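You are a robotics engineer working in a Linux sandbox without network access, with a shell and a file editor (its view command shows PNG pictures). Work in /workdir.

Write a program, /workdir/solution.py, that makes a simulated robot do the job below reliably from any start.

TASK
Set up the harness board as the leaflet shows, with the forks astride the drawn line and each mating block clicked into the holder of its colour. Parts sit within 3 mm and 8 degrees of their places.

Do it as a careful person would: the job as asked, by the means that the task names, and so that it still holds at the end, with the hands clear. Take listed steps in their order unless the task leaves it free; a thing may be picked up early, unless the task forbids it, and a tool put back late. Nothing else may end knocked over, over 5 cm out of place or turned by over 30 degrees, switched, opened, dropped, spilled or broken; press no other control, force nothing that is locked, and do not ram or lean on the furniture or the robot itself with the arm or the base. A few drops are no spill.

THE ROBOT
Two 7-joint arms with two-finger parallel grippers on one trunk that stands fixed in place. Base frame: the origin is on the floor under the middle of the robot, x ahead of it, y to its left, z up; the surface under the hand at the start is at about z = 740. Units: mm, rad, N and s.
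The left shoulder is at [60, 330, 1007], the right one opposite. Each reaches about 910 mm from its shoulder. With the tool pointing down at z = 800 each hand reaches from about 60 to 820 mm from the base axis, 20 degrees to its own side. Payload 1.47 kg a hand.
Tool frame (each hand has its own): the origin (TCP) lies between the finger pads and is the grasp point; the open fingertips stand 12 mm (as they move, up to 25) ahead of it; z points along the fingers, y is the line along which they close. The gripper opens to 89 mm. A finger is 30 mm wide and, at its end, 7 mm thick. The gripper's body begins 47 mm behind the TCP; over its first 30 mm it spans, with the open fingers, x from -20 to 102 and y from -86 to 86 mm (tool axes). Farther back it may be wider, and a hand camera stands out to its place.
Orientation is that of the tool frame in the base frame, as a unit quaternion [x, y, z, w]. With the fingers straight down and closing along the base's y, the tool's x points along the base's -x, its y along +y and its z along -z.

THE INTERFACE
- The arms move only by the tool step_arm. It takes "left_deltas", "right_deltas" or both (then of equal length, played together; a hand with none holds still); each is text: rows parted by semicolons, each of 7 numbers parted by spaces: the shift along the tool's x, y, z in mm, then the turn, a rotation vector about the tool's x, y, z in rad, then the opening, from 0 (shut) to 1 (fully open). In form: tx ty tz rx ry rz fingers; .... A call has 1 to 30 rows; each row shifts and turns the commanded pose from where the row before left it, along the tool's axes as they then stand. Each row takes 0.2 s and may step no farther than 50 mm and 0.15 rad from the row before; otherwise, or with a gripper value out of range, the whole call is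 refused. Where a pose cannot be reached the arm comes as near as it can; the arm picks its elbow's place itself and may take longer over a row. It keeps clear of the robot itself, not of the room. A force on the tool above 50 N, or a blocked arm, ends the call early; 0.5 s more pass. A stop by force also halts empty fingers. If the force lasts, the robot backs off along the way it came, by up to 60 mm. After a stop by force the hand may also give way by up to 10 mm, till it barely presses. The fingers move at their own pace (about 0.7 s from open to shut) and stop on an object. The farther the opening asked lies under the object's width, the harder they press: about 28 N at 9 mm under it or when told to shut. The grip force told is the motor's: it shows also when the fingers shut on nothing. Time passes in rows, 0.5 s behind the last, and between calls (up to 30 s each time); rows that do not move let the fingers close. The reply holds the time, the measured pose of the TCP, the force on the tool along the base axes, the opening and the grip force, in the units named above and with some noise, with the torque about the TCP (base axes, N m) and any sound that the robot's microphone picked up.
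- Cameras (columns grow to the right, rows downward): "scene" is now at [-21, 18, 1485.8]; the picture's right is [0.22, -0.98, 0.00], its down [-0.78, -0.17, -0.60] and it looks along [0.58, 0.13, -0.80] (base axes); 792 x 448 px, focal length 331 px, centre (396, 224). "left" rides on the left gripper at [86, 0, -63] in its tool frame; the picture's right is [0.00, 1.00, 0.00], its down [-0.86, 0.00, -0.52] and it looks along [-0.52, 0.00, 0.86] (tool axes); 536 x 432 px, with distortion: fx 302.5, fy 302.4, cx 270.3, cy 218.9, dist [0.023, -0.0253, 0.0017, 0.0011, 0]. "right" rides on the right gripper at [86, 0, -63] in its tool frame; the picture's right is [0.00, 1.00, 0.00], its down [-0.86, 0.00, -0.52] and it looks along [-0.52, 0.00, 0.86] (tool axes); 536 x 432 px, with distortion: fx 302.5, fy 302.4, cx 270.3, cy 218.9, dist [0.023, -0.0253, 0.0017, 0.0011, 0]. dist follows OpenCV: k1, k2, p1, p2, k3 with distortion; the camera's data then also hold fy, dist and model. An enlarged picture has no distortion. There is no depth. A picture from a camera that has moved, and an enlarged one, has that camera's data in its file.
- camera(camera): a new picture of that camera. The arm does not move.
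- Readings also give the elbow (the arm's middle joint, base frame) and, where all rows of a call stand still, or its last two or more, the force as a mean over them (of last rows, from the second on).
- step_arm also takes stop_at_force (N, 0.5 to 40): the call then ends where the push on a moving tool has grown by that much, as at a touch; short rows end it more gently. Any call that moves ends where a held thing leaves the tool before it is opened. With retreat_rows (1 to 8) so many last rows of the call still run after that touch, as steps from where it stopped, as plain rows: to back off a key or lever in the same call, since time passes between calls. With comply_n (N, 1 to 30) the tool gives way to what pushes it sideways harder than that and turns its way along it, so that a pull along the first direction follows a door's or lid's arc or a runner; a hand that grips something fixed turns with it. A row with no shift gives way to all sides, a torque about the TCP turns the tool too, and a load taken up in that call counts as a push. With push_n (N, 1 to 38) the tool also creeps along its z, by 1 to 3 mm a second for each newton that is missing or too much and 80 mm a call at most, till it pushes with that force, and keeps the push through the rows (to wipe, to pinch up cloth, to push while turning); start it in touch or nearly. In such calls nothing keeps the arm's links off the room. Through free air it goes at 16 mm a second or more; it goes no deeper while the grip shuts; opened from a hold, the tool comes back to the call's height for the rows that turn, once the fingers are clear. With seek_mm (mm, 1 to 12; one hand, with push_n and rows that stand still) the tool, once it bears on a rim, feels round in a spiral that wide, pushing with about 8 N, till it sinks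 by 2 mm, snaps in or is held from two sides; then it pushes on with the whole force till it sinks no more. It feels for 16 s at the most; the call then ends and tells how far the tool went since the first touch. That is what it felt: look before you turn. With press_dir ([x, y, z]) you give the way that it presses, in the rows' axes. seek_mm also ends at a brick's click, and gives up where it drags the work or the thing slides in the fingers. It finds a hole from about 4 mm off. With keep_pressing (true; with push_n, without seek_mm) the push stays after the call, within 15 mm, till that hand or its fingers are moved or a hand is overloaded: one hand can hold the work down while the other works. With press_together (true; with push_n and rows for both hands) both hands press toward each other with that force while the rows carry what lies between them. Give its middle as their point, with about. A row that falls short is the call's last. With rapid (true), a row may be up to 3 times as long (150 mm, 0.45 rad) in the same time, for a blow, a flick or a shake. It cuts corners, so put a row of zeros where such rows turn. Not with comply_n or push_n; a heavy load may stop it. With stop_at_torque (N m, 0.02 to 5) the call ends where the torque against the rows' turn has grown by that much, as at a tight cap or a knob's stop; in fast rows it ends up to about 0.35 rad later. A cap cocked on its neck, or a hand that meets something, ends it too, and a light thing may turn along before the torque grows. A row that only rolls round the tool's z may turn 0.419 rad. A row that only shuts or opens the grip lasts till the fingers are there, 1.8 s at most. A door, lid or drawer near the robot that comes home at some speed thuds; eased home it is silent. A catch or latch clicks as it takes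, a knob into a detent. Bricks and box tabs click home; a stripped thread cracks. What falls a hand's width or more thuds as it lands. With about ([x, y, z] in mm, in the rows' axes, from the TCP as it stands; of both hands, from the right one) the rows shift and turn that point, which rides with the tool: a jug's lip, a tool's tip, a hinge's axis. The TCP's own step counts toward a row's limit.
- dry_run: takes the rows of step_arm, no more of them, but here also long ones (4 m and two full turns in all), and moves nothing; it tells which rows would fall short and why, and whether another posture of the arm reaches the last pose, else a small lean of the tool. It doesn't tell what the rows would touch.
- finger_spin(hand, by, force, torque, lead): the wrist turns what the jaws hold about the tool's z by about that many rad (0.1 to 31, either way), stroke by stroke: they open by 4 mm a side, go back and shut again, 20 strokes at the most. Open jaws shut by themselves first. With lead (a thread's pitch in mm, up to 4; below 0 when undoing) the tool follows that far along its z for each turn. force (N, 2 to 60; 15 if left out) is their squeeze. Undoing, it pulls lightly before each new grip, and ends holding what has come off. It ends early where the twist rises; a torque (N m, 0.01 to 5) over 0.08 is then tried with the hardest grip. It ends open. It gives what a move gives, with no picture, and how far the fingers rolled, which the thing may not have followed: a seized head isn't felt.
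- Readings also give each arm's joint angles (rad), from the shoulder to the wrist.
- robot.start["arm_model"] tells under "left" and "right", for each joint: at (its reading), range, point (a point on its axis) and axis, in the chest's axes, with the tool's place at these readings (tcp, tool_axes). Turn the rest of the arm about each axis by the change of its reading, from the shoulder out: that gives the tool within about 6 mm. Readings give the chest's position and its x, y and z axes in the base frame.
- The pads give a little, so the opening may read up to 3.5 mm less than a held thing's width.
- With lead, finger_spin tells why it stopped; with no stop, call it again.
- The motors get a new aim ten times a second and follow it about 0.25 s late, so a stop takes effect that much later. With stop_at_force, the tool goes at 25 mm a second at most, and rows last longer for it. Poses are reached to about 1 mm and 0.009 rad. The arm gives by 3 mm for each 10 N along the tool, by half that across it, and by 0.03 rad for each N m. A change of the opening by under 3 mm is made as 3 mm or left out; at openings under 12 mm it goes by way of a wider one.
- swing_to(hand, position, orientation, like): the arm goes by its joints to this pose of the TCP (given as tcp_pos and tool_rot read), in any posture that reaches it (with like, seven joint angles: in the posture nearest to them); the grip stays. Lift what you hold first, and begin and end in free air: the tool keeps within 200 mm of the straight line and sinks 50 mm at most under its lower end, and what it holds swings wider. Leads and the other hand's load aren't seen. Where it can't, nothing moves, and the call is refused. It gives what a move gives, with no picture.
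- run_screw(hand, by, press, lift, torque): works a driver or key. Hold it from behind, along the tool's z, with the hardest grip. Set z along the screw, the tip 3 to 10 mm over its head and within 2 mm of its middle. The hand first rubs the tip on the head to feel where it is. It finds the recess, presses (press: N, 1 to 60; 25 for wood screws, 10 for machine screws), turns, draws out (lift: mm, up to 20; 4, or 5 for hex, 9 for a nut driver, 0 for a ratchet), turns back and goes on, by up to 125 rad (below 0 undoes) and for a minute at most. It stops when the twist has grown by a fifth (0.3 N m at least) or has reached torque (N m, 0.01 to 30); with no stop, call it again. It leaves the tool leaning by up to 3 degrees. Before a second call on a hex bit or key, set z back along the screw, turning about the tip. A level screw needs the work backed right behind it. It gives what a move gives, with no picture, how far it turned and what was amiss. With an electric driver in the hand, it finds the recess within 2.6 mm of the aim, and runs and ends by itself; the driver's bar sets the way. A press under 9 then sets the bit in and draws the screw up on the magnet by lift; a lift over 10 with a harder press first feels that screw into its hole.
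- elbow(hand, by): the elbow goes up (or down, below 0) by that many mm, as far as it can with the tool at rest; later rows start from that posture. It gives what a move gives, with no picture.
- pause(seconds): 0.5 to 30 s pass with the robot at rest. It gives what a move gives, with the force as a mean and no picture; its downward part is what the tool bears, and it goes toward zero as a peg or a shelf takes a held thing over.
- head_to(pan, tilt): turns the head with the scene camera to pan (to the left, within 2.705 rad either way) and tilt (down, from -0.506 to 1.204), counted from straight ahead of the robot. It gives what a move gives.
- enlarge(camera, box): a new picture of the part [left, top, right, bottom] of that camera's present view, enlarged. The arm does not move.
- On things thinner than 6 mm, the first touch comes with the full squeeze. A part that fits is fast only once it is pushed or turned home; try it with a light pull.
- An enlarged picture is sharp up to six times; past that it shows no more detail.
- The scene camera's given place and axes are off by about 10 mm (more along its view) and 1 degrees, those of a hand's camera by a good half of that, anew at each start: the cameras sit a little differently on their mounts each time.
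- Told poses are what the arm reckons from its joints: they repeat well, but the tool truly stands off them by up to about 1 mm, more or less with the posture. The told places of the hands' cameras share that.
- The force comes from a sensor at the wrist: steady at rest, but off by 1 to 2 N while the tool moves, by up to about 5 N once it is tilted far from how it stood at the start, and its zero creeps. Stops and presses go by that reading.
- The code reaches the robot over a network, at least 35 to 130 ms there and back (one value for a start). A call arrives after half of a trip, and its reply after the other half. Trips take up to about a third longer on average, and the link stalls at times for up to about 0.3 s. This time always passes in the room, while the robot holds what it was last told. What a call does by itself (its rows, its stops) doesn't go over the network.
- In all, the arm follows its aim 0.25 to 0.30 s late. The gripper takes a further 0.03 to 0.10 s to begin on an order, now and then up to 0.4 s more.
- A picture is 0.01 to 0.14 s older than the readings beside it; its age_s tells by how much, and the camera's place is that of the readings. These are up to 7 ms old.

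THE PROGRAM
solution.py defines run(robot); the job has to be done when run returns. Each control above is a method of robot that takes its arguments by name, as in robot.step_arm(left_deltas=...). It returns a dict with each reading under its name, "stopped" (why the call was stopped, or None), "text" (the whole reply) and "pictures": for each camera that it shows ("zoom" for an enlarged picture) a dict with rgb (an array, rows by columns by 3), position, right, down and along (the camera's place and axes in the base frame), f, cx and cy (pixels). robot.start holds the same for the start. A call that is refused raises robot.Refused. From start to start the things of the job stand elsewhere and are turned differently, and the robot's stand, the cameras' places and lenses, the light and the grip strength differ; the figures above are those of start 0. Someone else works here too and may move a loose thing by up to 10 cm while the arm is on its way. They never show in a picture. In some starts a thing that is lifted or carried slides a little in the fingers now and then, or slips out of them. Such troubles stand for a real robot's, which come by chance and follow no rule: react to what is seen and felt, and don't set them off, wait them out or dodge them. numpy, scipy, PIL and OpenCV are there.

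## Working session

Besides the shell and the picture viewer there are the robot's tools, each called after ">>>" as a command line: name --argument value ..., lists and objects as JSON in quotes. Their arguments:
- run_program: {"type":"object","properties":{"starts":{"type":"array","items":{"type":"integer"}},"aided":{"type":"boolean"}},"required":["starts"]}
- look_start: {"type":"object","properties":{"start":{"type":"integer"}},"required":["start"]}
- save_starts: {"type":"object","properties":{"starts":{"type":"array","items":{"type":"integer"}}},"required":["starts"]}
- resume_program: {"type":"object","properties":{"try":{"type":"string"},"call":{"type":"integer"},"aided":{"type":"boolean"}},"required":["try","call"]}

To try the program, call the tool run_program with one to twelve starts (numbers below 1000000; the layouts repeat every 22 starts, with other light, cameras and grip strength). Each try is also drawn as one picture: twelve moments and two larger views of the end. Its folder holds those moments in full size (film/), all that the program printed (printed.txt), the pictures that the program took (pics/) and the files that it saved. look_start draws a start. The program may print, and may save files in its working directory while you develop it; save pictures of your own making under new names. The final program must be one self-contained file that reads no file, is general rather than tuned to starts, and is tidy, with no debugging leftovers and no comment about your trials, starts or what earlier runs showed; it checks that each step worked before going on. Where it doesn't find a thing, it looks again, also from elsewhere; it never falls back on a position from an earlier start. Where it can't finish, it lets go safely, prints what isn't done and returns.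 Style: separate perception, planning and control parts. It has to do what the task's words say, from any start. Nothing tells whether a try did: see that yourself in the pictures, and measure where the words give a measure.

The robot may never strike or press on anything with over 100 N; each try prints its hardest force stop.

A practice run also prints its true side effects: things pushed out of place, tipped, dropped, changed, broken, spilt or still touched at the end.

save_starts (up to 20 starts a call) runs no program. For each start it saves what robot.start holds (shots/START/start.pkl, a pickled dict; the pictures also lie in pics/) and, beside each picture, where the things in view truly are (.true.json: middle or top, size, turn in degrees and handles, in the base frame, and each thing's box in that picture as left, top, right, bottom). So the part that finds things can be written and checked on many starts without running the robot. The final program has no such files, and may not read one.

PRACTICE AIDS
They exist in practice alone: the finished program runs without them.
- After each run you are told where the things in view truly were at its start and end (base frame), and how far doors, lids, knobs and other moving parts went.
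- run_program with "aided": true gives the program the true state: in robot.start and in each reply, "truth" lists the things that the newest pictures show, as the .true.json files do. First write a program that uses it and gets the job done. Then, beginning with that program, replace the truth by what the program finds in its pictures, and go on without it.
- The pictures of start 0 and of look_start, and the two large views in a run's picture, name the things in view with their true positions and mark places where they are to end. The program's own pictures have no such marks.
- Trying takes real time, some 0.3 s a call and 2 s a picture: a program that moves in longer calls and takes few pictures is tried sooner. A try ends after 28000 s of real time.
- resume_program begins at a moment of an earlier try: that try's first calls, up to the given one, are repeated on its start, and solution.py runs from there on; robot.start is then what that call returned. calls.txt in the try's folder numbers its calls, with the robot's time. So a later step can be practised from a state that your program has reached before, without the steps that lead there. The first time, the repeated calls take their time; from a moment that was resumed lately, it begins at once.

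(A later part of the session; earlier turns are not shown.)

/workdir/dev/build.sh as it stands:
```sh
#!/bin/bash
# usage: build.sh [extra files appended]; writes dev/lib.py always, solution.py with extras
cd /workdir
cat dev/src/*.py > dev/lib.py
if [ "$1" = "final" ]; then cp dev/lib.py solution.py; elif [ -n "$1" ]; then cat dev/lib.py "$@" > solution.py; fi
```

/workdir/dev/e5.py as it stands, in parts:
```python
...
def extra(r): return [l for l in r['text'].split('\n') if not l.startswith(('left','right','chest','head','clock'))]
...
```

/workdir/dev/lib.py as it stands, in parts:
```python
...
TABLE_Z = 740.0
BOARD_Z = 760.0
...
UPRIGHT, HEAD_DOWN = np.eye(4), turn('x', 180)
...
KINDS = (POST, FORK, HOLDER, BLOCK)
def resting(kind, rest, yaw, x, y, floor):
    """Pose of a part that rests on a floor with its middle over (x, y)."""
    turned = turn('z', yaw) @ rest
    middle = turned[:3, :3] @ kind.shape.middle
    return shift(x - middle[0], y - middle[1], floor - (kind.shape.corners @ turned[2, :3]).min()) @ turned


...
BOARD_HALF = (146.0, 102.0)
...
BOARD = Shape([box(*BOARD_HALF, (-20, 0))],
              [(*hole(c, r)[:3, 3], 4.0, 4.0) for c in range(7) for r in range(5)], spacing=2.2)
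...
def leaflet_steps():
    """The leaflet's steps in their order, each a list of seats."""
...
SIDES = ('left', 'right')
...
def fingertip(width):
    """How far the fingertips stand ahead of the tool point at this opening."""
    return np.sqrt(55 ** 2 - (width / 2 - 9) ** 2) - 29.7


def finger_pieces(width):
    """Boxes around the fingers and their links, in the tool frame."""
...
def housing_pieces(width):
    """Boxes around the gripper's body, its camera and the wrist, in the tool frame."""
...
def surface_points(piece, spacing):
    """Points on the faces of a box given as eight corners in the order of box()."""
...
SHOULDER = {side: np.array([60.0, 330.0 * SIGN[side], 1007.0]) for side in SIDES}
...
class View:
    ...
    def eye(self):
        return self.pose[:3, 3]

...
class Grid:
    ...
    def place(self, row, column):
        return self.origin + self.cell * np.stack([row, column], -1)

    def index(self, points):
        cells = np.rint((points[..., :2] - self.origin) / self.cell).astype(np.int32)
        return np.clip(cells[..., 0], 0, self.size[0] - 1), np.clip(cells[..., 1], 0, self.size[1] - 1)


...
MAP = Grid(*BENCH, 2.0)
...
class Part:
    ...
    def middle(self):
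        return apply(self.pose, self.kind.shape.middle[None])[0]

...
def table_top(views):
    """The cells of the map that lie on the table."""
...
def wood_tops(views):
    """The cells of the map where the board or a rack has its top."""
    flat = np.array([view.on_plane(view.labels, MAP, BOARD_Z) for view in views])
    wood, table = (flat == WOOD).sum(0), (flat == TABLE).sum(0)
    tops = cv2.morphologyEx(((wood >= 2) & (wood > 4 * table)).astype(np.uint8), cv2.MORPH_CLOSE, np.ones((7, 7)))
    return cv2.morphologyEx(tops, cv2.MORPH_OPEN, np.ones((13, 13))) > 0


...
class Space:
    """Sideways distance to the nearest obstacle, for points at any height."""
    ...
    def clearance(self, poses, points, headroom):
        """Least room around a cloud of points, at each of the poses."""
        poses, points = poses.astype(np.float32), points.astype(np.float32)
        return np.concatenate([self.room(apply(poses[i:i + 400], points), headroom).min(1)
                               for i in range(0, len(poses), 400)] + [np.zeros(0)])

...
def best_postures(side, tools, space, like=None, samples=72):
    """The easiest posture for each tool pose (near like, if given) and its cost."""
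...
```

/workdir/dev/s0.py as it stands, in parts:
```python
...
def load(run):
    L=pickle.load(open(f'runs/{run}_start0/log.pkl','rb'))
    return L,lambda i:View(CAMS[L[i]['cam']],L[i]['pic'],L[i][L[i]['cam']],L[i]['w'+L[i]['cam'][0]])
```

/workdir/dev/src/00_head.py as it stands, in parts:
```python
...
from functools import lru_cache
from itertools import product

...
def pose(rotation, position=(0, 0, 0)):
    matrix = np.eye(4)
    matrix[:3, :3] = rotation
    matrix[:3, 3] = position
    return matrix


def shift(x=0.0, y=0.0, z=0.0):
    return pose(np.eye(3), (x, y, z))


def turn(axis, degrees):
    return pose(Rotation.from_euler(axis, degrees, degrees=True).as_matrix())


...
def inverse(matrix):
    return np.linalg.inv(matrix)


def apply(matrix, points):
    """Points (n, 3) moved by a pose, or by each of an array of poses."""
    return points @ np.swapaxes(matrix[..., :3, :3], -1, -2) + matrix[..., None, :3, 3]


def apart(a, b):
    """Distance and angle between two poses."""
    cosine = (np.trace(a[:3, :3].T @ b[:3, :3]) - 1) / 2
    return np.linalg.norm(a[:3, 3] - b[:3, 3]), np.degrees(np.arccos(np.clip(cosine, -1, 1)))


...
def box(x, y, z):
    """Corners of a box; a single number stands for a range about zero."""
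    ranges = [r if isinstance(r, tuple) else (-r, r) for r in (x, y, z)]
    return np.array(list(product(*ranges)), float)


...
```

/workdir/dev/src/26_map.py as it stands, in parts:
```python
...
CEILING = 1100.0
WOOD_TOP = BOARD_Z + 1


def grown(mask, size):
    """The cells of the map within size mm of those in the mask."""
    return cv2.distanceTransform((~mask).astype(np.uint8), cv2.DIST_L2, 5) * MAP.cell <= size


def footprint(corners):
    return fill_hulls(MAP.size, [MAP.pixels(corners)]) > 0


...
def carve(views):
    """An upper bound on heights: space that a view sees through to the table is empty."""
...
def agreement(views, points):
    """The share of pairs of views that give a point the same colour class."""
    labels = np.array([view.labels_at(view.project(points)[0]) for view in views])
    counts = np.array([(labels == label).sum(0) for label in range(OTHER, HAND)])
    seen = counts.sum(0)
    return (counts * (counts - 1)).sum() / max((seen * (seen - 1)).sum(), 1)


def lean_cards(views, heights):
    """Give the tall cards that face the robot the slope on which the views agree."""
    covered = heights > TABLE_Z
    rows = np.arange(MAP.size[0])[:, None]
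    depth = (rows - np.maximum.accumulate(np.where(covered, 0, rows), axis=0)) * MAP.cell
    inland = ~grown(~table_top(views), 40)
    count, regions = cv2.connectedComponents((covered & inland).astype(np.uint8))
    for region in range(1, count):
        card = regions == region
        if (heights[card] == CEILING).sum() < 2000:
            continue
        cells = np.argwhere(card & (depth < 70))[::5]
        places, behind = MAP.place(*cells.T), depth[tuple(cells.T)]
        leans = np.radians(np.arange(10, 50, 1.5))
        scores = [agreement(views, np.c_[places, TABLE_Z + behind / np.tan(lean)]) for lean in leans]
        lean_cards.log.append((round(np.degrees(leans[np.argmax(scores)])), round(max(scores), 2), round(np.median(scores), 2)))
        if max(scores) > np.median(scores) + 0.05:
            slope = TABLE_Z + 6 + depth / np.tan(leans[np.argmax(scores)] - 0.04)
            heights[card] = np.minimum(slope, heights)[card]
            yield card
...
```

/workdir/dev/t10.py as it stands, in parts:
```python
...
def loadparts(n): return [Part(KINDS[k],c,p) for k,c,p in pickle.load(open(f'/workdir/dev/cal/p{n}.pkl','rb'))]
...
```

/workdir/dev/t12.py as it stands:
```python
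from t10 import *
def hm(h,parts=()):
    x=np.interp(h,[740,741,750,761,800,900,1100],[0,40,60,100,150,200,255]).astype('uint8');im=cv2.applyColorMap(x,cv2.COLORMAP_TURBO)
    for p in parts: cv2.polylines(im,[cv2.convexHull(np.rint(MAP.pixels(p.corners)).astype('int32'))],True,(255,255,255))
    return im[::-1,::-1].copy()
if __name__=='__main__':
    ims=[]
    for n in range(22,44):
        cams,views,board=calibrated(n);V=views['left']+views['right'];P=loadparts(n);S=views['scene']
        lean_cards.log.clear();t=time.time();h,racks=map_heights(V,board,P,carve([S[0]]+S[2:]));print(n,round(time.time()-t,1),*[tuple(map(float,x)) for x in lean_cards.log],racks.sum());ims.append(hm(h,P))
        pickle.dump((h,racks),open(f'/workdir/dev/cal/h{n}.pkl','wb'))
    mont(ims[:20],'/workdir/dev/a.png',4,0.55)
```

View /workdir/dev/a.png

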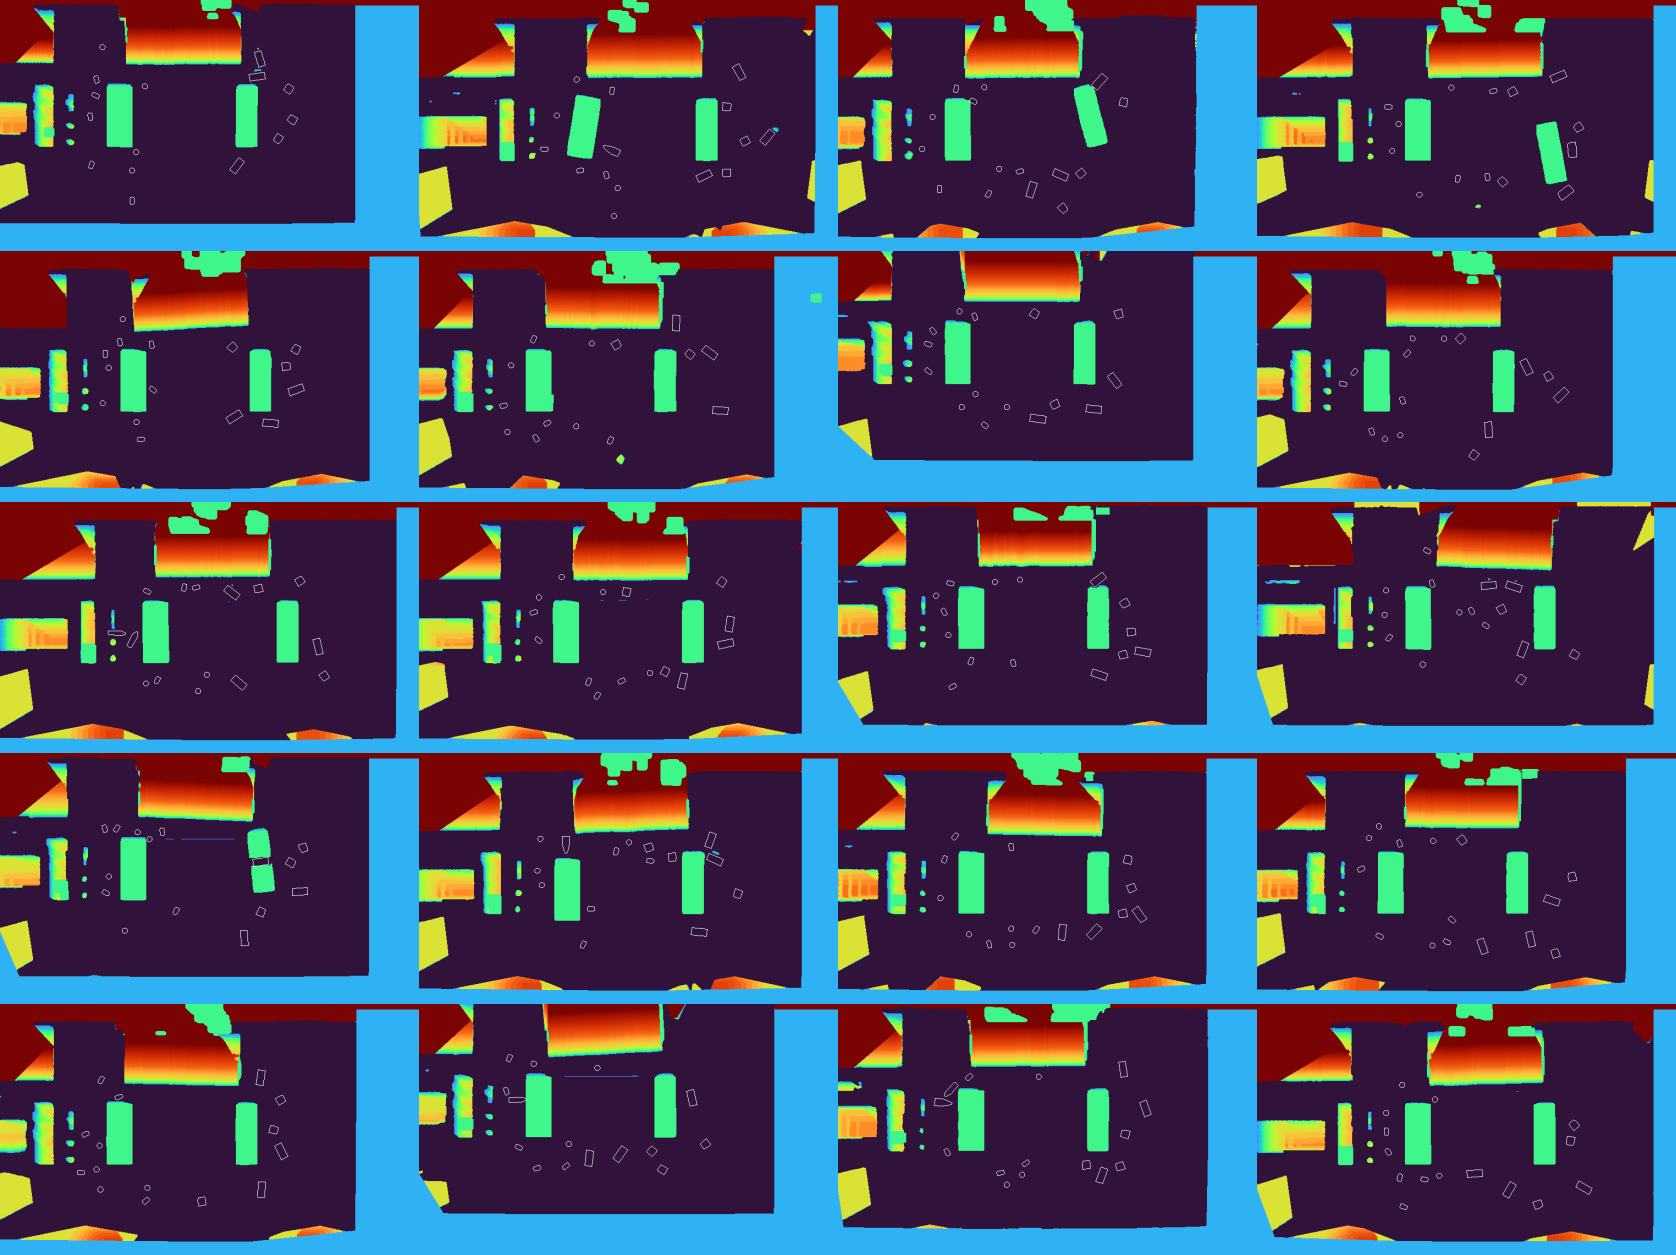

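```bash
cd /workdir; python - <<'E'
p='dev/src/26_map.py'; s=open(p).read()
i=s.index('def lean_cards')
s=s[:i]+'''def leaflets(views, heights):
    """For each leaflet that stands facing the robot, the cells under it and its height over them."""
    rows, columns = np.indices(MAP.size)
    inland = ~grown(~table_top(views), 40)
    count, regions = cv2.connectedComponents(((heights > TABLE_Z) & inland).astype(np.uint8))
    for card in (regions == region for region in range(1, count)):
        if (heights[card] == CEILING).sum() < 2000:
            continue
        across = np.flatnonzero(card.any(0))
        front = card.argmax(0)[across]
        on_foot = np.abs(front - np.median(front)) < 15
        for limit in (6, 3):
            skew, offset = np.polyfit(across[on_foot], front[on_foot], 1)
            on_foot = np.abs(front - skew * across - offset) < limit
            if on_foot.sum() < 30:
                break
        else:
            behind = rows - skew * columns - offset
            sideways = columns + skew * behind
            under = (behind > 0) & (sideways > across[on_foot][0] - 2) & (sideways < across[on_foot][-1] + 2)
            face = TABLE_Z + behind * MAP.cell / np.tan(np.radians(LEAFLET_LEAN))
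            low = np.nonzero(under & (face < 900))
            if agreement(views, np.c_[MAP.place(*low), face[low]][::5]) > 0.7:
                yield under, np.minimum(face * 1.05 - 0.05 * TABLE_Z + 6, CEILING)


def map_heights(views, board, parts, rough):
    """How high things other than the board and the parts stand, and where the racks are.

    The rough map from the head's camera fills in what the hands' cameras leave open.
    """
    heights = carve(views)
    for part in parts:
        heights[grown(footprint(part.corners), 6)] = TABLE_Z
    heights = cv2.morphologyEx(heights, cv2.MORPH_OPEN, np.ones((3, 3)))
    by_board = grown(footprint(apply(board, BOARD.corners)), 10)
    racks = wood_tops(views) & ~by_board & ~grown(heights > 900, 10)
    heights = np.where(grown(racks, 6), np.minimum(heights, WOOD_TOP), heights)
    heights[by_board] = TABLE_Z
    heights[racks] = WOOD_TOP
    cards = list(leaflets(views, heights))
    heights = np.minimum(heights, np.maximum(cv2.dilate(rough, np.ones((31, 31))), 800))
    for under, face in cards:
        heights[under] = face[under]
    return heights, racks
'''
s=s.replace("WOOD_TOP = BOARD_Z + 1\n","WOOD_TOP = BOARD_Z\nLEAFLET_LEAN = 25.0\n")
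open(p,'w').write(s)
p='dev/t12.py'; s=open(p).read()
s=s.replace("lean_cards.log.clear();","").replace("*[tuple(map(float,x)) for x in lean_cards.log],racks.sum())","racks.sum(),end='; ')")
open(p,'w').write(s)
E
cat > dev/src/44_grasps.py <<'E'


# ======================================================================
# Planning: grasps, and the moves that bring a part to its seat
# ======================================================================

TILTS = (-40.0, 68.0)   # from the camera's side down to the camera's side up
OVER_FLOOR = 3.0        # least height of a fingertip over what a part rests on
CRUISE_Z = 832.0        # the hand and its load travel above this height
REGRASP = 3.0           # the cost of putting a part down and taking it again


@dataclass(frozen=True, eq=False)
class Grasp:
    tool: np.ndarray    # in the part's frame
    grip: Grip
    cost: float

    @property
    def opening(self):
        return self.grip.span + 12


def symmetric_turns(kind):
    return [turn('z', angle) for angle in range(0, 360, kind.symmetry)]


def floors_of(kind):
    """The planes, as (up, height) in the part's frame, on which it rests or sits when home."""
    turns = [grip.frame for grip in kind.grips] if kind.round else symmetric_turns(kind)
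    ups = [sign * turned[:3, :3] @ rest[2, :3] for rest in kind.rests for turned in turns
           for sign in ((1, -1) if kind.round else (1,))]
    ups = np.unique(np.round(ups, 4) + 0.0, axis=0)
    return [(up, (kind.shape.corners @ up).min()) for up in ups] + [(np.array([0.0, 0.0, 1.0]), kind.depth)]


def best_bite(grip, axes, floors):
    """The tool's pose with these axes at which the pads cover most of a grip's faces, and that area."""
    tip = fingertip(grip.width)
    face = np.array(list(product(*(np.arange(0.5 - half, half) for half in grip.half))))
    face = apply(inverse(axes) @ grip.frame, np.insert(face, 1, 0, axis=1))
    offsets = np.array(list(product(np.arange(-12, 12.1, 2), [0], np.arange(-45, -8, 0.5))))
    relative = face - offsets[:, None]
    on_pad = (np.abs(relative[..., 0]) < 15) & (relative[..., 2] < tip) & (relative[..., 2] > tip - 24)
    areas = on_pad.sum(1) - 0.3 * np.abs(offsets[:, 0]) - 0.1 * offsets[:, 2]
    corners = apply(axes, (box(16, 0, (tip, tip)) + offsets[:, None]).reshape(-1, 3))
    for up, height in floors:
        areas[(corners @ up).reshape(len(offsets), -1).min(1) < height + OVER_FLOOR] = 0
    return axes @ shift(*offsets[areas.argmax()]), areas.max()


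@lru_cache(maxsize=None)
def grasps_of(kind):
    """The grasps that work between any two ways of resting or sitting."""
    grasps, floors = [], floors_of(kind)
    for grip, angle in product(kind.grips, np.arange(28) * 90 / 7):
        axes = grip.frame @ turn('y', angle)
        facing = [(up, height) for up, height in floors
                  if up @ axes[:3, 2] < -np.cos(np.radians(TILTS[1])) and abs(up @ axes[:3, 1]) < 0.1]
        bites = []
        for pair in combinations_with_replacement(facing, 2):
            tool, area = best_bite(grip, axes, pair)
            if area > 50 and all(apart(tool, other)[0] > 0.1 for other, _ in bites):
                bites.append((tool, area))
        grasps += [Grasp(tool @ turn('z', flip), grip, 150 / area) for tool, area in bites for flip in (0, 180)]
    return grasps


@lru_cache(maxsize=None)
def gripping_points(grip):
    """Points on the fingers, open and shut, and on the rest of the hand."""
    opening = grip.span + 12
    fingers = finger_pieces(opening) + finger_pieces(grip.width)[::4]
    return (np.vstack([surface_points(piece, 8) for piece in fingers]),
            np.vstack([surface_points(piece, 16) for piece in housing_pieces(opening)]))


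def tilt_of(tools):
    return np.degrees(np.arctan2(tools[..., 2, 0], -tools[..., 2, 2]))


def upright_enough(tools):
    tilts = tilt_of(tools)
    return (tilts > TILTS[0]) & (tilts < TILTS[1]) & (np.abs(tools[..., 2, 1]) < 0.4)


def holding_costs(side, grasps, poses, space, fine):
    """What it costs (grasps, poses) to hold a part at each pose; fine work wants an upright hand."""
    tools = poses[None] @ np.array([grasp.tool for grasp in grasps])[:, None]
    costs = np.where(upright_enough(tools), 0.0, np.inf)
    costs += (tilt_of(tools) / (28 if fine else 70)) ** 2 + (tools[..., 2, 1] / 0.15) ** 2
    open_ = np.isfinite(costs)
    costs[open_] += 0.5 * best_postures(side, tools[open_], space, samples=48)[1]
    for grip in {grasp.grip for grasp in grasps}:
        open_ = np.isfinite(costs) & np.array([grasp.grip is grip for grasp in grasps])[:, None]
        fingers, housing = gripping_points(grip)
        room = np.minimum(space.clearance(tools[open_], fingers, 1.5), space.clearance(tools[open_], housing, 4) - 2)
        costs[open_] += np.where(room >= 2, 12 / np.maximum(room, 2) ** 1.3, np.inf)
    return costs


def free_spots(space, count):
    """Places on the table with room around them, well apart and within easy reach."""
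    places = np.array(list(product(range(270, 700, 15), range(-450, 451, 15), [TABLE_Z + 2])), float)
    room = space.room(places).astype(float)
    merit = np.where(room > 40, np.minimum(room, 100) - 0.08 * np.abs(places[:, :2] - (420, 0)).sum(1), -np.inf)
    spots = []
    while len(spots) < count and np.isfinite(merit.max()):
        spots.append(places[merit.argmax(), :2])
        merit[np.linalg.norm(places[:, :2] - spots[-1], axis=1) < 120] = -np.inf
    return spots


@dataclass
class Move:
    """One arm holds a part in a grasp and brings it to a pose: its seat or a stop on the table."""
    cost: float
    side: str
    grasp: Grasp
    goal: np.ndarray
    final: bool


class Errand:
    """The ways of bringing a part to a seat: directly, or after one or two stops on the table.

    Without a seat, the part is only to be put out of the way.
    """

    def __init__(self, part, seat_pose, space):
        self.kind, self.space = part.kind, space
        self.seating = seat_pose is not None
        self.spin = np.eye(4)
        if self.kind.round and abs(part.pose[2, 2]) < 0.9:
            self.spin = turn('z', np.degrees(np.arctan2(part.pose[2, 1], part.pose[2, 0])))
        self.grasps = [Grasp(self.spin @ grasp.tool, grasp.grip, grasp.cost) for grasp in grasps_of(self.kind)]
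        goals = [seat_pose @ turned for turned in symmetric_turns(self.kind)] if self.seating else []
        goals = np.array(goals) if goals else np.vstack([self._stops(1), self._stops(2)])
        self.stages = [(goals, np.zeros(len(goals)))]

    def _stops(self, stage):
        """Poses on the table: upright ones one move from the seat, lying ones two moves from it."""
        rests = [UPRIGHT] if stage == 1 else [self.kind.rests[1] @ turned @ inverse(self.spin)
                                              for turned in symmetric_turns(self.kind)]
        return np.array([resting(self.kind, rest, yaw, *spot, TABLE_Z) for rest in rests for yaw in range(0, 360, 30)
                         for spot in free_spots(self.space, 8 if stage == 1 else 4)]).reshape(-1, 4, 4)

    def _stage(self, stage):
        """The goals of a stage and what it costs to go on from each."""
        if stage == len(self.stages):
            stops = self._stops(stage)
            worth = np.full(len(stops), np.inf)
            usable = [grasp for grasp in self.grasps if upright_enough(stops @ grasp.tool).any()]
            for side in SIDES:
                moves = sorted(self._onward(side, usable, stage - 1), key=lambda move: move.cost)[:30]
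                if moves:
                    costs = holding_costs(side, [move.grasp for move in moves], stops, self.space, False)
                    worth = np.minimum(worth, (costs.T + [move.cost for move in moves]).min(1))
            self.stages.append((stops[np.isfinite(worth)], worth[np.isfinite(worth)] + REGRASP))
        return self.stages[stage]

    def _onward(self, side, grasps, stage):
        """For each grasp that has one, the best move to a goal of a stage."""
        goals, worth = self._stage(stage)
        if not grasps or not len(goals):
            return []
        final = self.seating and stage == 0
        costs = holding_costs(side, grasps, goals, self.space, final) + worth
        return [Move(row.min() + grasp.cost, side, grasp, goals[row.argmin()], final)
                for grasp, row in zip(grasps, costs) if np.isfinite(row.min())]

    def _best(self, starts, stops):
        """The cheapest move, given what it costs each arm to get each grasp."""
        best = None
        for stage in range(1 + stops * self.seating):
            if best is not None and best.cost < 4 + stage * (REGRASP + 1.5):
                break
            for side, costs in starts.items():
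                for move in self._onward(side, sorted(costs, key=costs.get)[:80], stage):
                    move.cost += costs[move.grasp]
                    if best is None or move.cost < best.cost:
                        best = move
        return best

    def from_rest(self, where, stops=2, extra=lambda side, tool: 0):
        """The best first move for the part at this pose, or None."""
        starts = {}
        for side in SIDES:
            costs = holding_costs(side, self.grasps, where[None], self.space, False)[:, 0]
            starts[side] = {grasp: cost + extra(side, where @ grasp.tool)
                            for grasp, cost in zip(self.grasps, costs) if np.isfinite(cost)}
        return self._best(starts, stops)

    def from_hand(self, side, grasp):
        """The best move for the part as an arm holds it, or None."""
        return self._best({side: {grasp: 1.0}}, 2)


def hover_over(tool, cloud):
    """The pose straight above a tool pose at which the hand and its load clear all parts."""
    return shift(z=max(45.0, CRUISE_Z - apply(tool, cloud)[:, 2].min())) @ tool
E
sed -i 's/^from itertools import product/from itertools import combinations_with_replacement, product/' dev/src/00_head.py
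dev/build.sh; python dev/t12.py; python - <<'E'
import sys; sys.path.insert(0,'/workdir/dev')
from dbg import *
for k in KINDS:
    t=time.time();G=grasps_of(k);print('\n',k.name,len(G),round(time.time()-t,1),len(gripping_points(k.grips[0])[0]),len(gripping_points(k.grips[0])[1]))
    for g in G:
        if g.grip is k.grips[0] and upright_enough(g.tool) and g.tool[0,1]>0: print(round(tilt_of(g.tool)),(g.tool@[0,0,fingertip(g.grip.width),1])[1:3].round(1),round(150/g.cost),end='; ')
E
```

```text
22 0.7 9800; 23 0.7 10478; 24 0.7 9985; 25 0.7 10365; 26 0.7 9928; 27 0.7 11346; 28 0.7 9778; 29 0.7 9606; 30 0.7 10556; 31 0.7 10302; 32 0.7 10390; 33 0.7 10036; 34 0.7 9780; 35 0.7 10422; 36 0.7 10450; 37 0.7 10424; 38 0.7 10100; 39 0.7 10000; 40 0.7 10367; 41 0.7 10654; 42 0.7 9472; 43 0.7 10312; 
 post 528 1.1 748 862
-39 [-6.1 45.3] 194; -39 [ 6.1 41.4] 121; -26 [-4.  44.6] 194; -26 [ 8.1 42.1] 132; -13 [-2.  44.4] 194; 0 [-0.  45.2] 194; 13 [ 2.  44.4] 194; 26 [-8.1 42.1] 132; 26 [ 4.  44.6] 194; 39 [-6.1 41.4] 121; 39 [ 6.1 45.3] 194; 51 [-3.7 43.1] 124; 51 [ 7.3 47.2] 194; 64 [-0.5 44.4] 142; 64 [ 7.5 49.4] 194; 
 fork 204 1.0 748 862
-39 [-7.6 38.5] 323; -39 [ 9.3 40.4] 72; -26 [-4.8 38. ] 311; -26 [11.  43.1] 85; -13 [-2.6 36.6] 297; 0 [-0.  38.3] 290; 13 [ 2.6 36.6] 297; 26 [-11.   43.1] 85; 26 [ 4.8 38. ] 311; 39 [-9.3 40.4] 72; 39 [ 7.6 38.5] 323; 51 [-6.6 37.9] 77; 51 [ 9.1 40.7] 333; 64 [-3.8 43.2] 98; 64 [10.  43.2] 337; 
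 holder 334 1.1 748 886
-39 [-7.1 13.1] 405; -39 [-5.2 15.4] 381; -39 [ 3.2 13.2] 276; -39 [-8.7 27.1] 152; -39 [ 2.9 12.8] 284; -39 [ 4.1 27.1] 66; -26 [-5.  11.7] 415; -26 [ 0.4 13.6] 358; -26 [ 4.6 13.2] 289; -26 [-5.6 24.2] 187; -26 [4.7 8.7] 292; -26 [ 5.4 23.9] 100; -13 [-7.5 16.1] 331; -13 [-3.7 23.9] 170; -13 [-4.3 21. ] 243; -13 [-2.3 11.8] 417; -13 [ 4.2 13.4] 338; -13 [-2.4 20.6] 259; -13 [-0.3 20.6] 248; 0 [-6.  15.1] 330; 0 [ 0.  23.1] 184; 0 [-4.  18.1] 289; 0 [-0.  14.1] 417; 0 [ 6.  15.1] 330; 0 [-0.  17.1] 340; 0 [ 4.  18.1] 289; 13 [-4.2 13.4] 338; 13 [ 3.7 23.9] 170; 13 [ 0.3 20.6] 248; 13 [ 2.3 11.8] 417; 13 [ 7.5 16.1] 331; 13 [ 2.4 20.6] 259; 13 [ 4.3 21. ] 243; 26 [-4.7  8.7] 292; 26 [-4.6 13.2] 289; 26 [-5.4 23.9] 100; 26 [-0.4 13.6] 358; 26 [ 5.6 24.2] 187; 26 [ 5.  11.7] 415; 39 [-2.9 12.8] 284; 39 [-3.2 13.2] 276; 39 [-4.1 27.1] 66; 39 [ 5.2 15.4] 381; 39 [ 8.7 27.1] 152; 39 [ 7.1 13.1] 405; 51 [-0.4 12.1] 289; 51 [-0.2 17.1] 268; 51 [-0.2 29.9] 93; 51 [ 8.9 14.9] 397; 51 [10.2 16.4] 394; 51 [ 9.8 29.6] 149; 64 [ 2.7 14. ] 304; 64 [ 2.7 18.5] 280; 64 [ 2.9 31.7] 121; 64 [10.7 21.3] 375; 64 [ 7.8 31.5] 155; 64 [11.6 18.6] 392; 
 block 404 1.0 748 874
-39 [-8.5 13.1] 339; -39 [ 6.8 13. ] 159; -39 [-9.7 24.3] 190; -39 [6.8 9.8] 174; -26 [-7.  10.5] 343; -26 [ 8.6 10.7] 180; -26 [-8.5 21.2] 212; -26 [ 9.1 21. ] 75; -13 [-2.5  9.7] 343; -13 [-6.8 17.9] 243; 0 [-0.  11.4] 344; 0 [-0.  14.4] 290; 13 [2.5 9.7] 343; 13 [ 6.8 17.9] 243; 26 [-8.6 10.7] 180; 26 [-9.1 21. ] 75; 26 [ 7.  10.5] 343; 26 [ 8.5 21.2] 212; 39 [-6.8  9.8] 174; 39 [-6.8 13. ] 159; 39 [ 8.5 13.1] 339; 39 [ 9.7 24.3] 190; 51 [-4.2 11.1] 179; 51 [-4.5 16.4] 145; 51 [11.5 16.4] 336; 51 [11.4 26.7] 190; 64 [-1.2 12.2] 201; 64 [-1.3 18.9] 164; 64 [-1.4 30.1] 57; 64 [10.8 17.5] 341; 64 [11.1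 28.5] 206; 
```

View /workdir/dev/a.png

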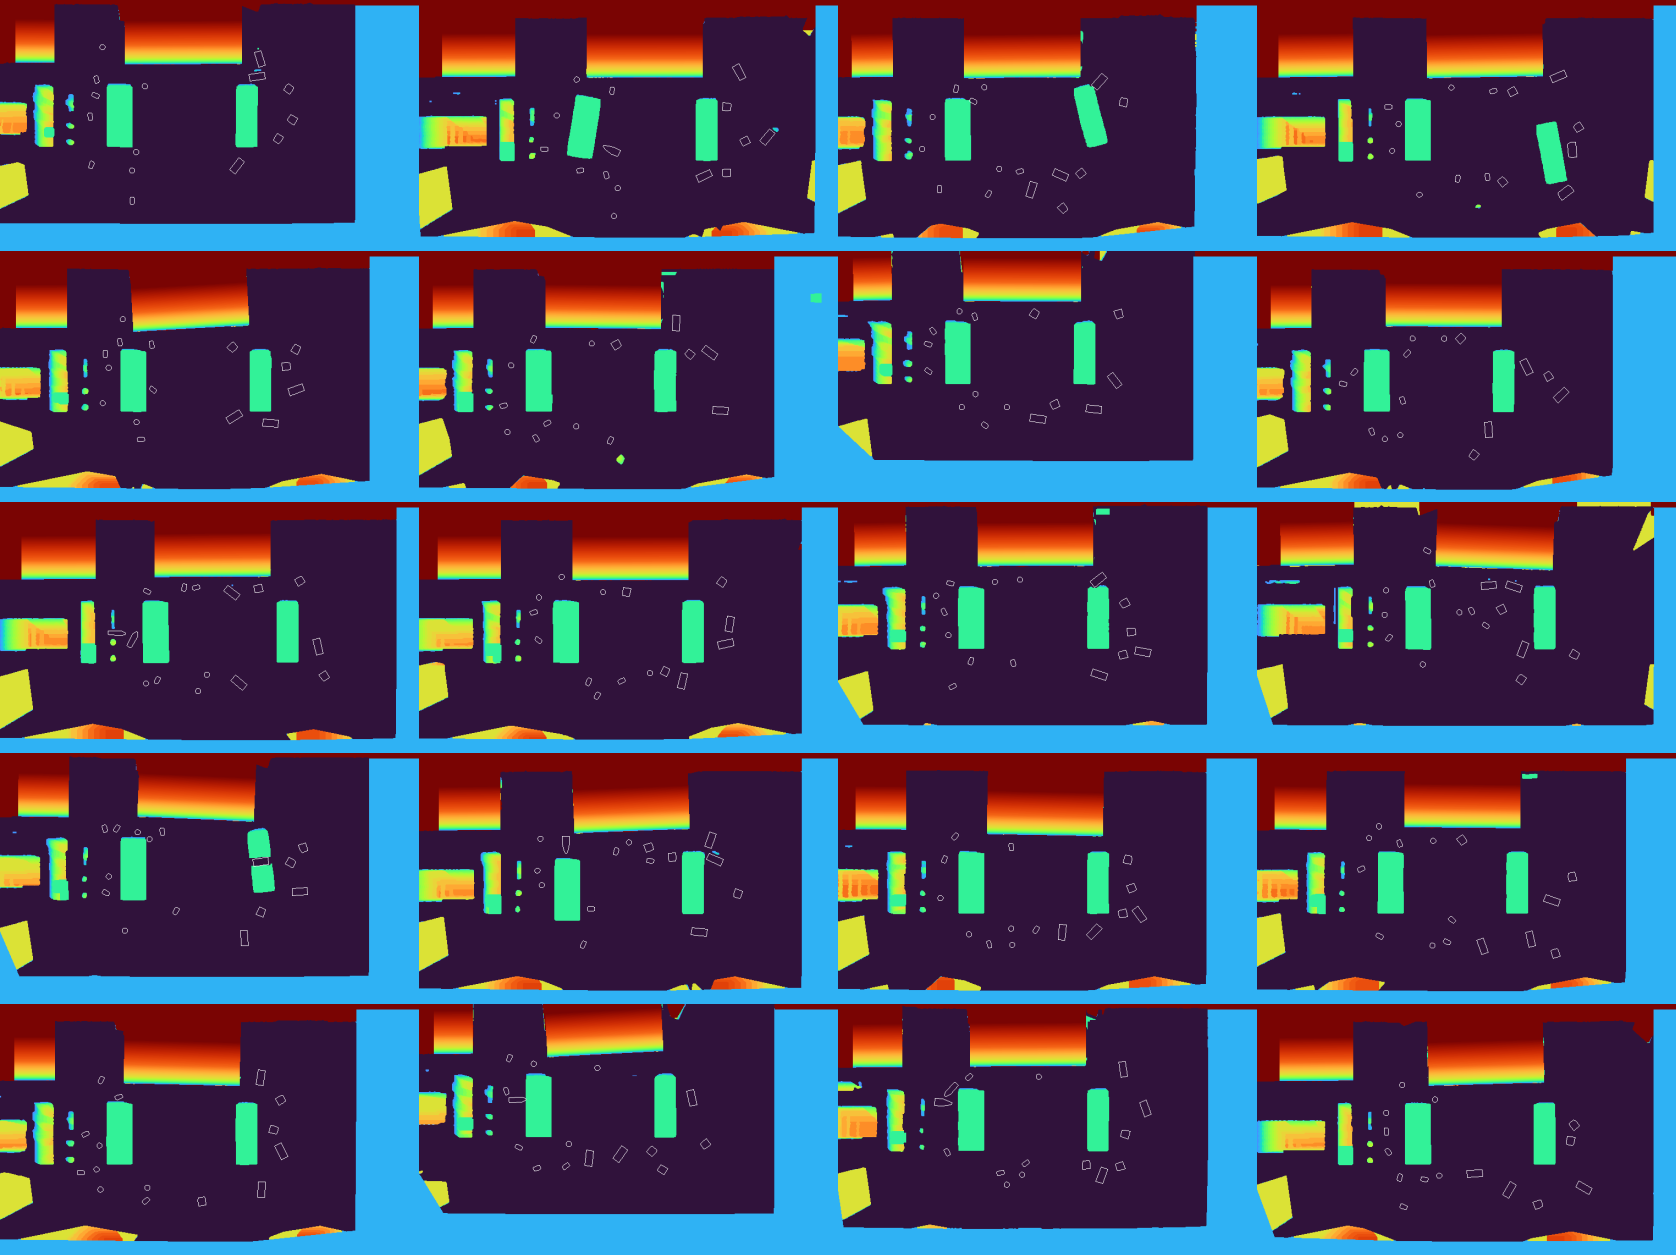

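```bash
cd /workdir; cat > dev/src/48_bench.py <<'E'


@dataclass
class Bench:
    """What is known of the bench."""
    board: np.ndarray
    parts: list
    heights: np.ndarray
    racks: np.ndarray

    def space(self, without=None):
        solids = [(part.kind.shape, part.pose) for part in self.parts if part is not without]
        return Space(self.heights, solids + [(BOARD, self.board)])

    def move_board(self, board):
        self.board = board
        for part in self.parts:
            if part.seat is not None:
                part.pose = board @ part.seat.pose

    def loose_parts(self):
        return [part for part in self.parts if part.seat is None]

    def remoteness(self, seat):
        return min(np.linalg.norm((self.board @ seat.pose)[:2, 3] - SHOULDER[side][:2]) for side in SIDES)

    def errand(self, part, seat):
        return Errand(part, None if seat is None else self.board @ seat.pose, self.space(without=part))


def plan_next(bench, seats):
    """The part to take next, the seat that it is meant for and the first move; or None.

    The remotest seat is served first, while the board is still clear. A part that lies on
    the board, or next to one that can't be taken, is put out of the way (its seat is None).
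    """
    def cheapest(parts, seat):
        errands = {part: bench.errand(part, seat) for part in parts}
        best = None
        for stops in (0, 2):
            for part, errand in errands.items():
                move = errand.from_rest(part.pose, stops) if best is None or best[2].cost > 8 or not stops else None
                if move is not None and (best is None or move.cost < best[2].cost):
                    best = part, seat, move
        return best

    def suits(part, seat):
        return part.kind is seat.kind and part.colour == seat.colour

    loose = bench.loose_parts()
    on_board = [part for part in loose if (np.abs(apply(inverse(bench.board), part.corners)[:, :2])
                                           < np.subtract(BOARD_HALF, 8)).all(1).any()]
    seats = sorted(seats, key=bench.remoteness, reverse=True)
    wishes = [([part for part in on_board if suits(part, seat)], seat) for seat in seats] + [(on_board, None)]
    wishes += [([part for part in loose if suits(part, seat)], seat) for seat in seats]
    needed = [part for part in loose if any(suits(part, seat) for seat in seats)]
    wishes += [([part for part in loose if any(0 < np.linalg.norm(part.middle - other.middle) < 110
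                                               for other in needed)], None)]
    return next(filter(None, (cheapest(parts, seat) for parts, seat in wishes)), None)
E
cat > dev/t13.py <<'E'
from t10 import *
def simulate(n):
    cor,board=pickle.load(open(f'/workdir/dev/cal/{n}.pkl','rb'));h,racks=pickle.load(open(f'/workdir/dev/cal/h{n}.pkl','rb'))
    b=Bench(board,loadparts(n),h,racks);out=[];t=time.time();hops=0
    for step in leaflet_steps():
        for it in range(16):
            seats=[s for s in step if not any(p.seat is s for p in b.parts) and any(p.kind is s.kind and p.colour==s.colour for p in b.loose_parts())]
            if not seats: break
            r=plan_next(b,seats)
            if r is None: out.append('FAIL'+str([(p.kind.name,p.middle.round().tolist()) for p in b.loose_parts() if p.kind is step[0].kind]));break
            part,seat,m=r;hops+=1
            t0,t1=tilt_of(part.pose@m.grasp.tool),tilt_of(m.goal@m.grasp.tool)
            if not m.final or m.cost>5 or abs(t1)>15: out.append(f"{part.kind.name[0]}{m.side[0].upper()}{t0:.0f}{'>' if m.final else '~' if seat else '!'}{t1:.0f}({m.cost:.0f})")
            part.pose=m.goal
            if m.final: part.seat=seat
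    return f'{n} {time.time()-t:.0f}s {hops}: '+' '.join(out)
if __name__=='__main__':
    from multiprocessing import Pool
    ns=[int(a) for a in sys.argv[1:]] or range(22,44)
    with Pool(2) as P:
        for r in P.imap(simulate,ns): print(r,flush=True)
E
dev/build.sh; export OMP_NUM_THREADS=1 OPENBLAS_NUM_THREADS=1; time python dev/t13.py
```

```text
22 12s 18: pL26>26(3) hR26~26(5) bR-26~64(6) bR51~-39(6) bR64>-26(5)
23 13s 18: fR3~3(11) fL54>-39(5) bR51~-39(6) bR64>-26(4) bR51~-39(7)
24 6s 16: bR64>-26(5) bL64>-26(4) bR51~-39(6)
25 10s 20: pL-26>-26(2) hR-26~-26(10) hR-26>64(7) hR64~-26(6) bL-26~64(6) bR-39~51(6) bR-13~-13(10) bR51~-39(5)
26 8s 18: pL-26>-26(3) bR51~-39(6) bR-26~64(6) bR51~-39(6)
27 9s 17: hR39~39(5) bR64>-26(4) bL-13~-13(10) bR51~-39(6)
28 9s 18: pL26>26(2) hR26>26(3) bR51~-39(7) bL26~26(12) bL64>-26(4) bR26~26(10) bL-26>64(8)
29 8s 17: pL-26>-26(2) pL-26>-26(2) bR-26>64(8) bR-39~51(7) bL51~-39(7)
30 10s 17: pL-13~-13(10) pL64>-26(3) fL-26>-26(3) fR-26>-26(3) FAIL[('fork', [584.0, 336.0, 752.0])] hL26>26(3) bR-26>64(8) bR-13~-13(10) bL64>-26(4) bR-26~64(6)
31 10s 15: pL-26>-26(2) bR64>-26(5) bR-26~64(6) FAIL[('block', [734.0, 6.0, 749.0])]
32 7s 17: pL-26>-26(2) hR51~51(7) bR-26>64(8) bR64>-26(4) bR-26~64(6)
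33 8s 18: fL-39>-39(6) bL51~-39(7) bR0~0(10) bR64>-26(4) bR51~-39(6)
34 7s 17: bR-26~64(6) bR0~0(9) bL64>-26(4) bL64>-26(4)
35 9s 19: pR-26>-26(2) fL10~10(11) fR54>-39(6) bR0~0(10) bR51~-39(6) bL64>-26(7) bR-39~51(6)
36 6s 16: bR64>-26(6) bR64>-26(4) bR51~-39(6)
37 9s 16: bL13~13(10) bR64>-26(4) bR-26~64(6) FAIL[('block', [745.0, 16.0, 749.0])]
38 8s 17: hR-26>-26(3) bR51~-39(6) bR51~-39(6) bL64>-26(5)
39 11s 19: pL-26>-26(2) pL-26>-26(2) fL13!13(0) pL-0~0(10) pR64>-26(4) fL26>26(5) hR26>26(3) hR0~0(4) bR64>-26(5) bR64>-26(4) bR51~-39(6)
40 12s 18: pL-26>-26(3) fL-13!-13(1) fL28!28(4) FAIL[('post', [749.0, 351.0, 750.0])] fL67>-26(4) hR26~26(5) bR64>-26(6) bR64>-26(4) bR51~-39(6)
41 7s 15: pL-26>-26(2) FAIL[('holder', [393.0, -428.0, 755.0])] bR-39>51(6) bR-26~64(6) bR64>-26(4)
42 7s 17: bL51~-39(6) bR51~-39(6) bL64>-26(4)
43 8s 17: pL-26>-26(2) bR64>-26(4) bR-26~64(6) bL26~26(13) bL64>-26(4)
real	1m40.518s
user	3m10.054s
sys	0m2.931s
```

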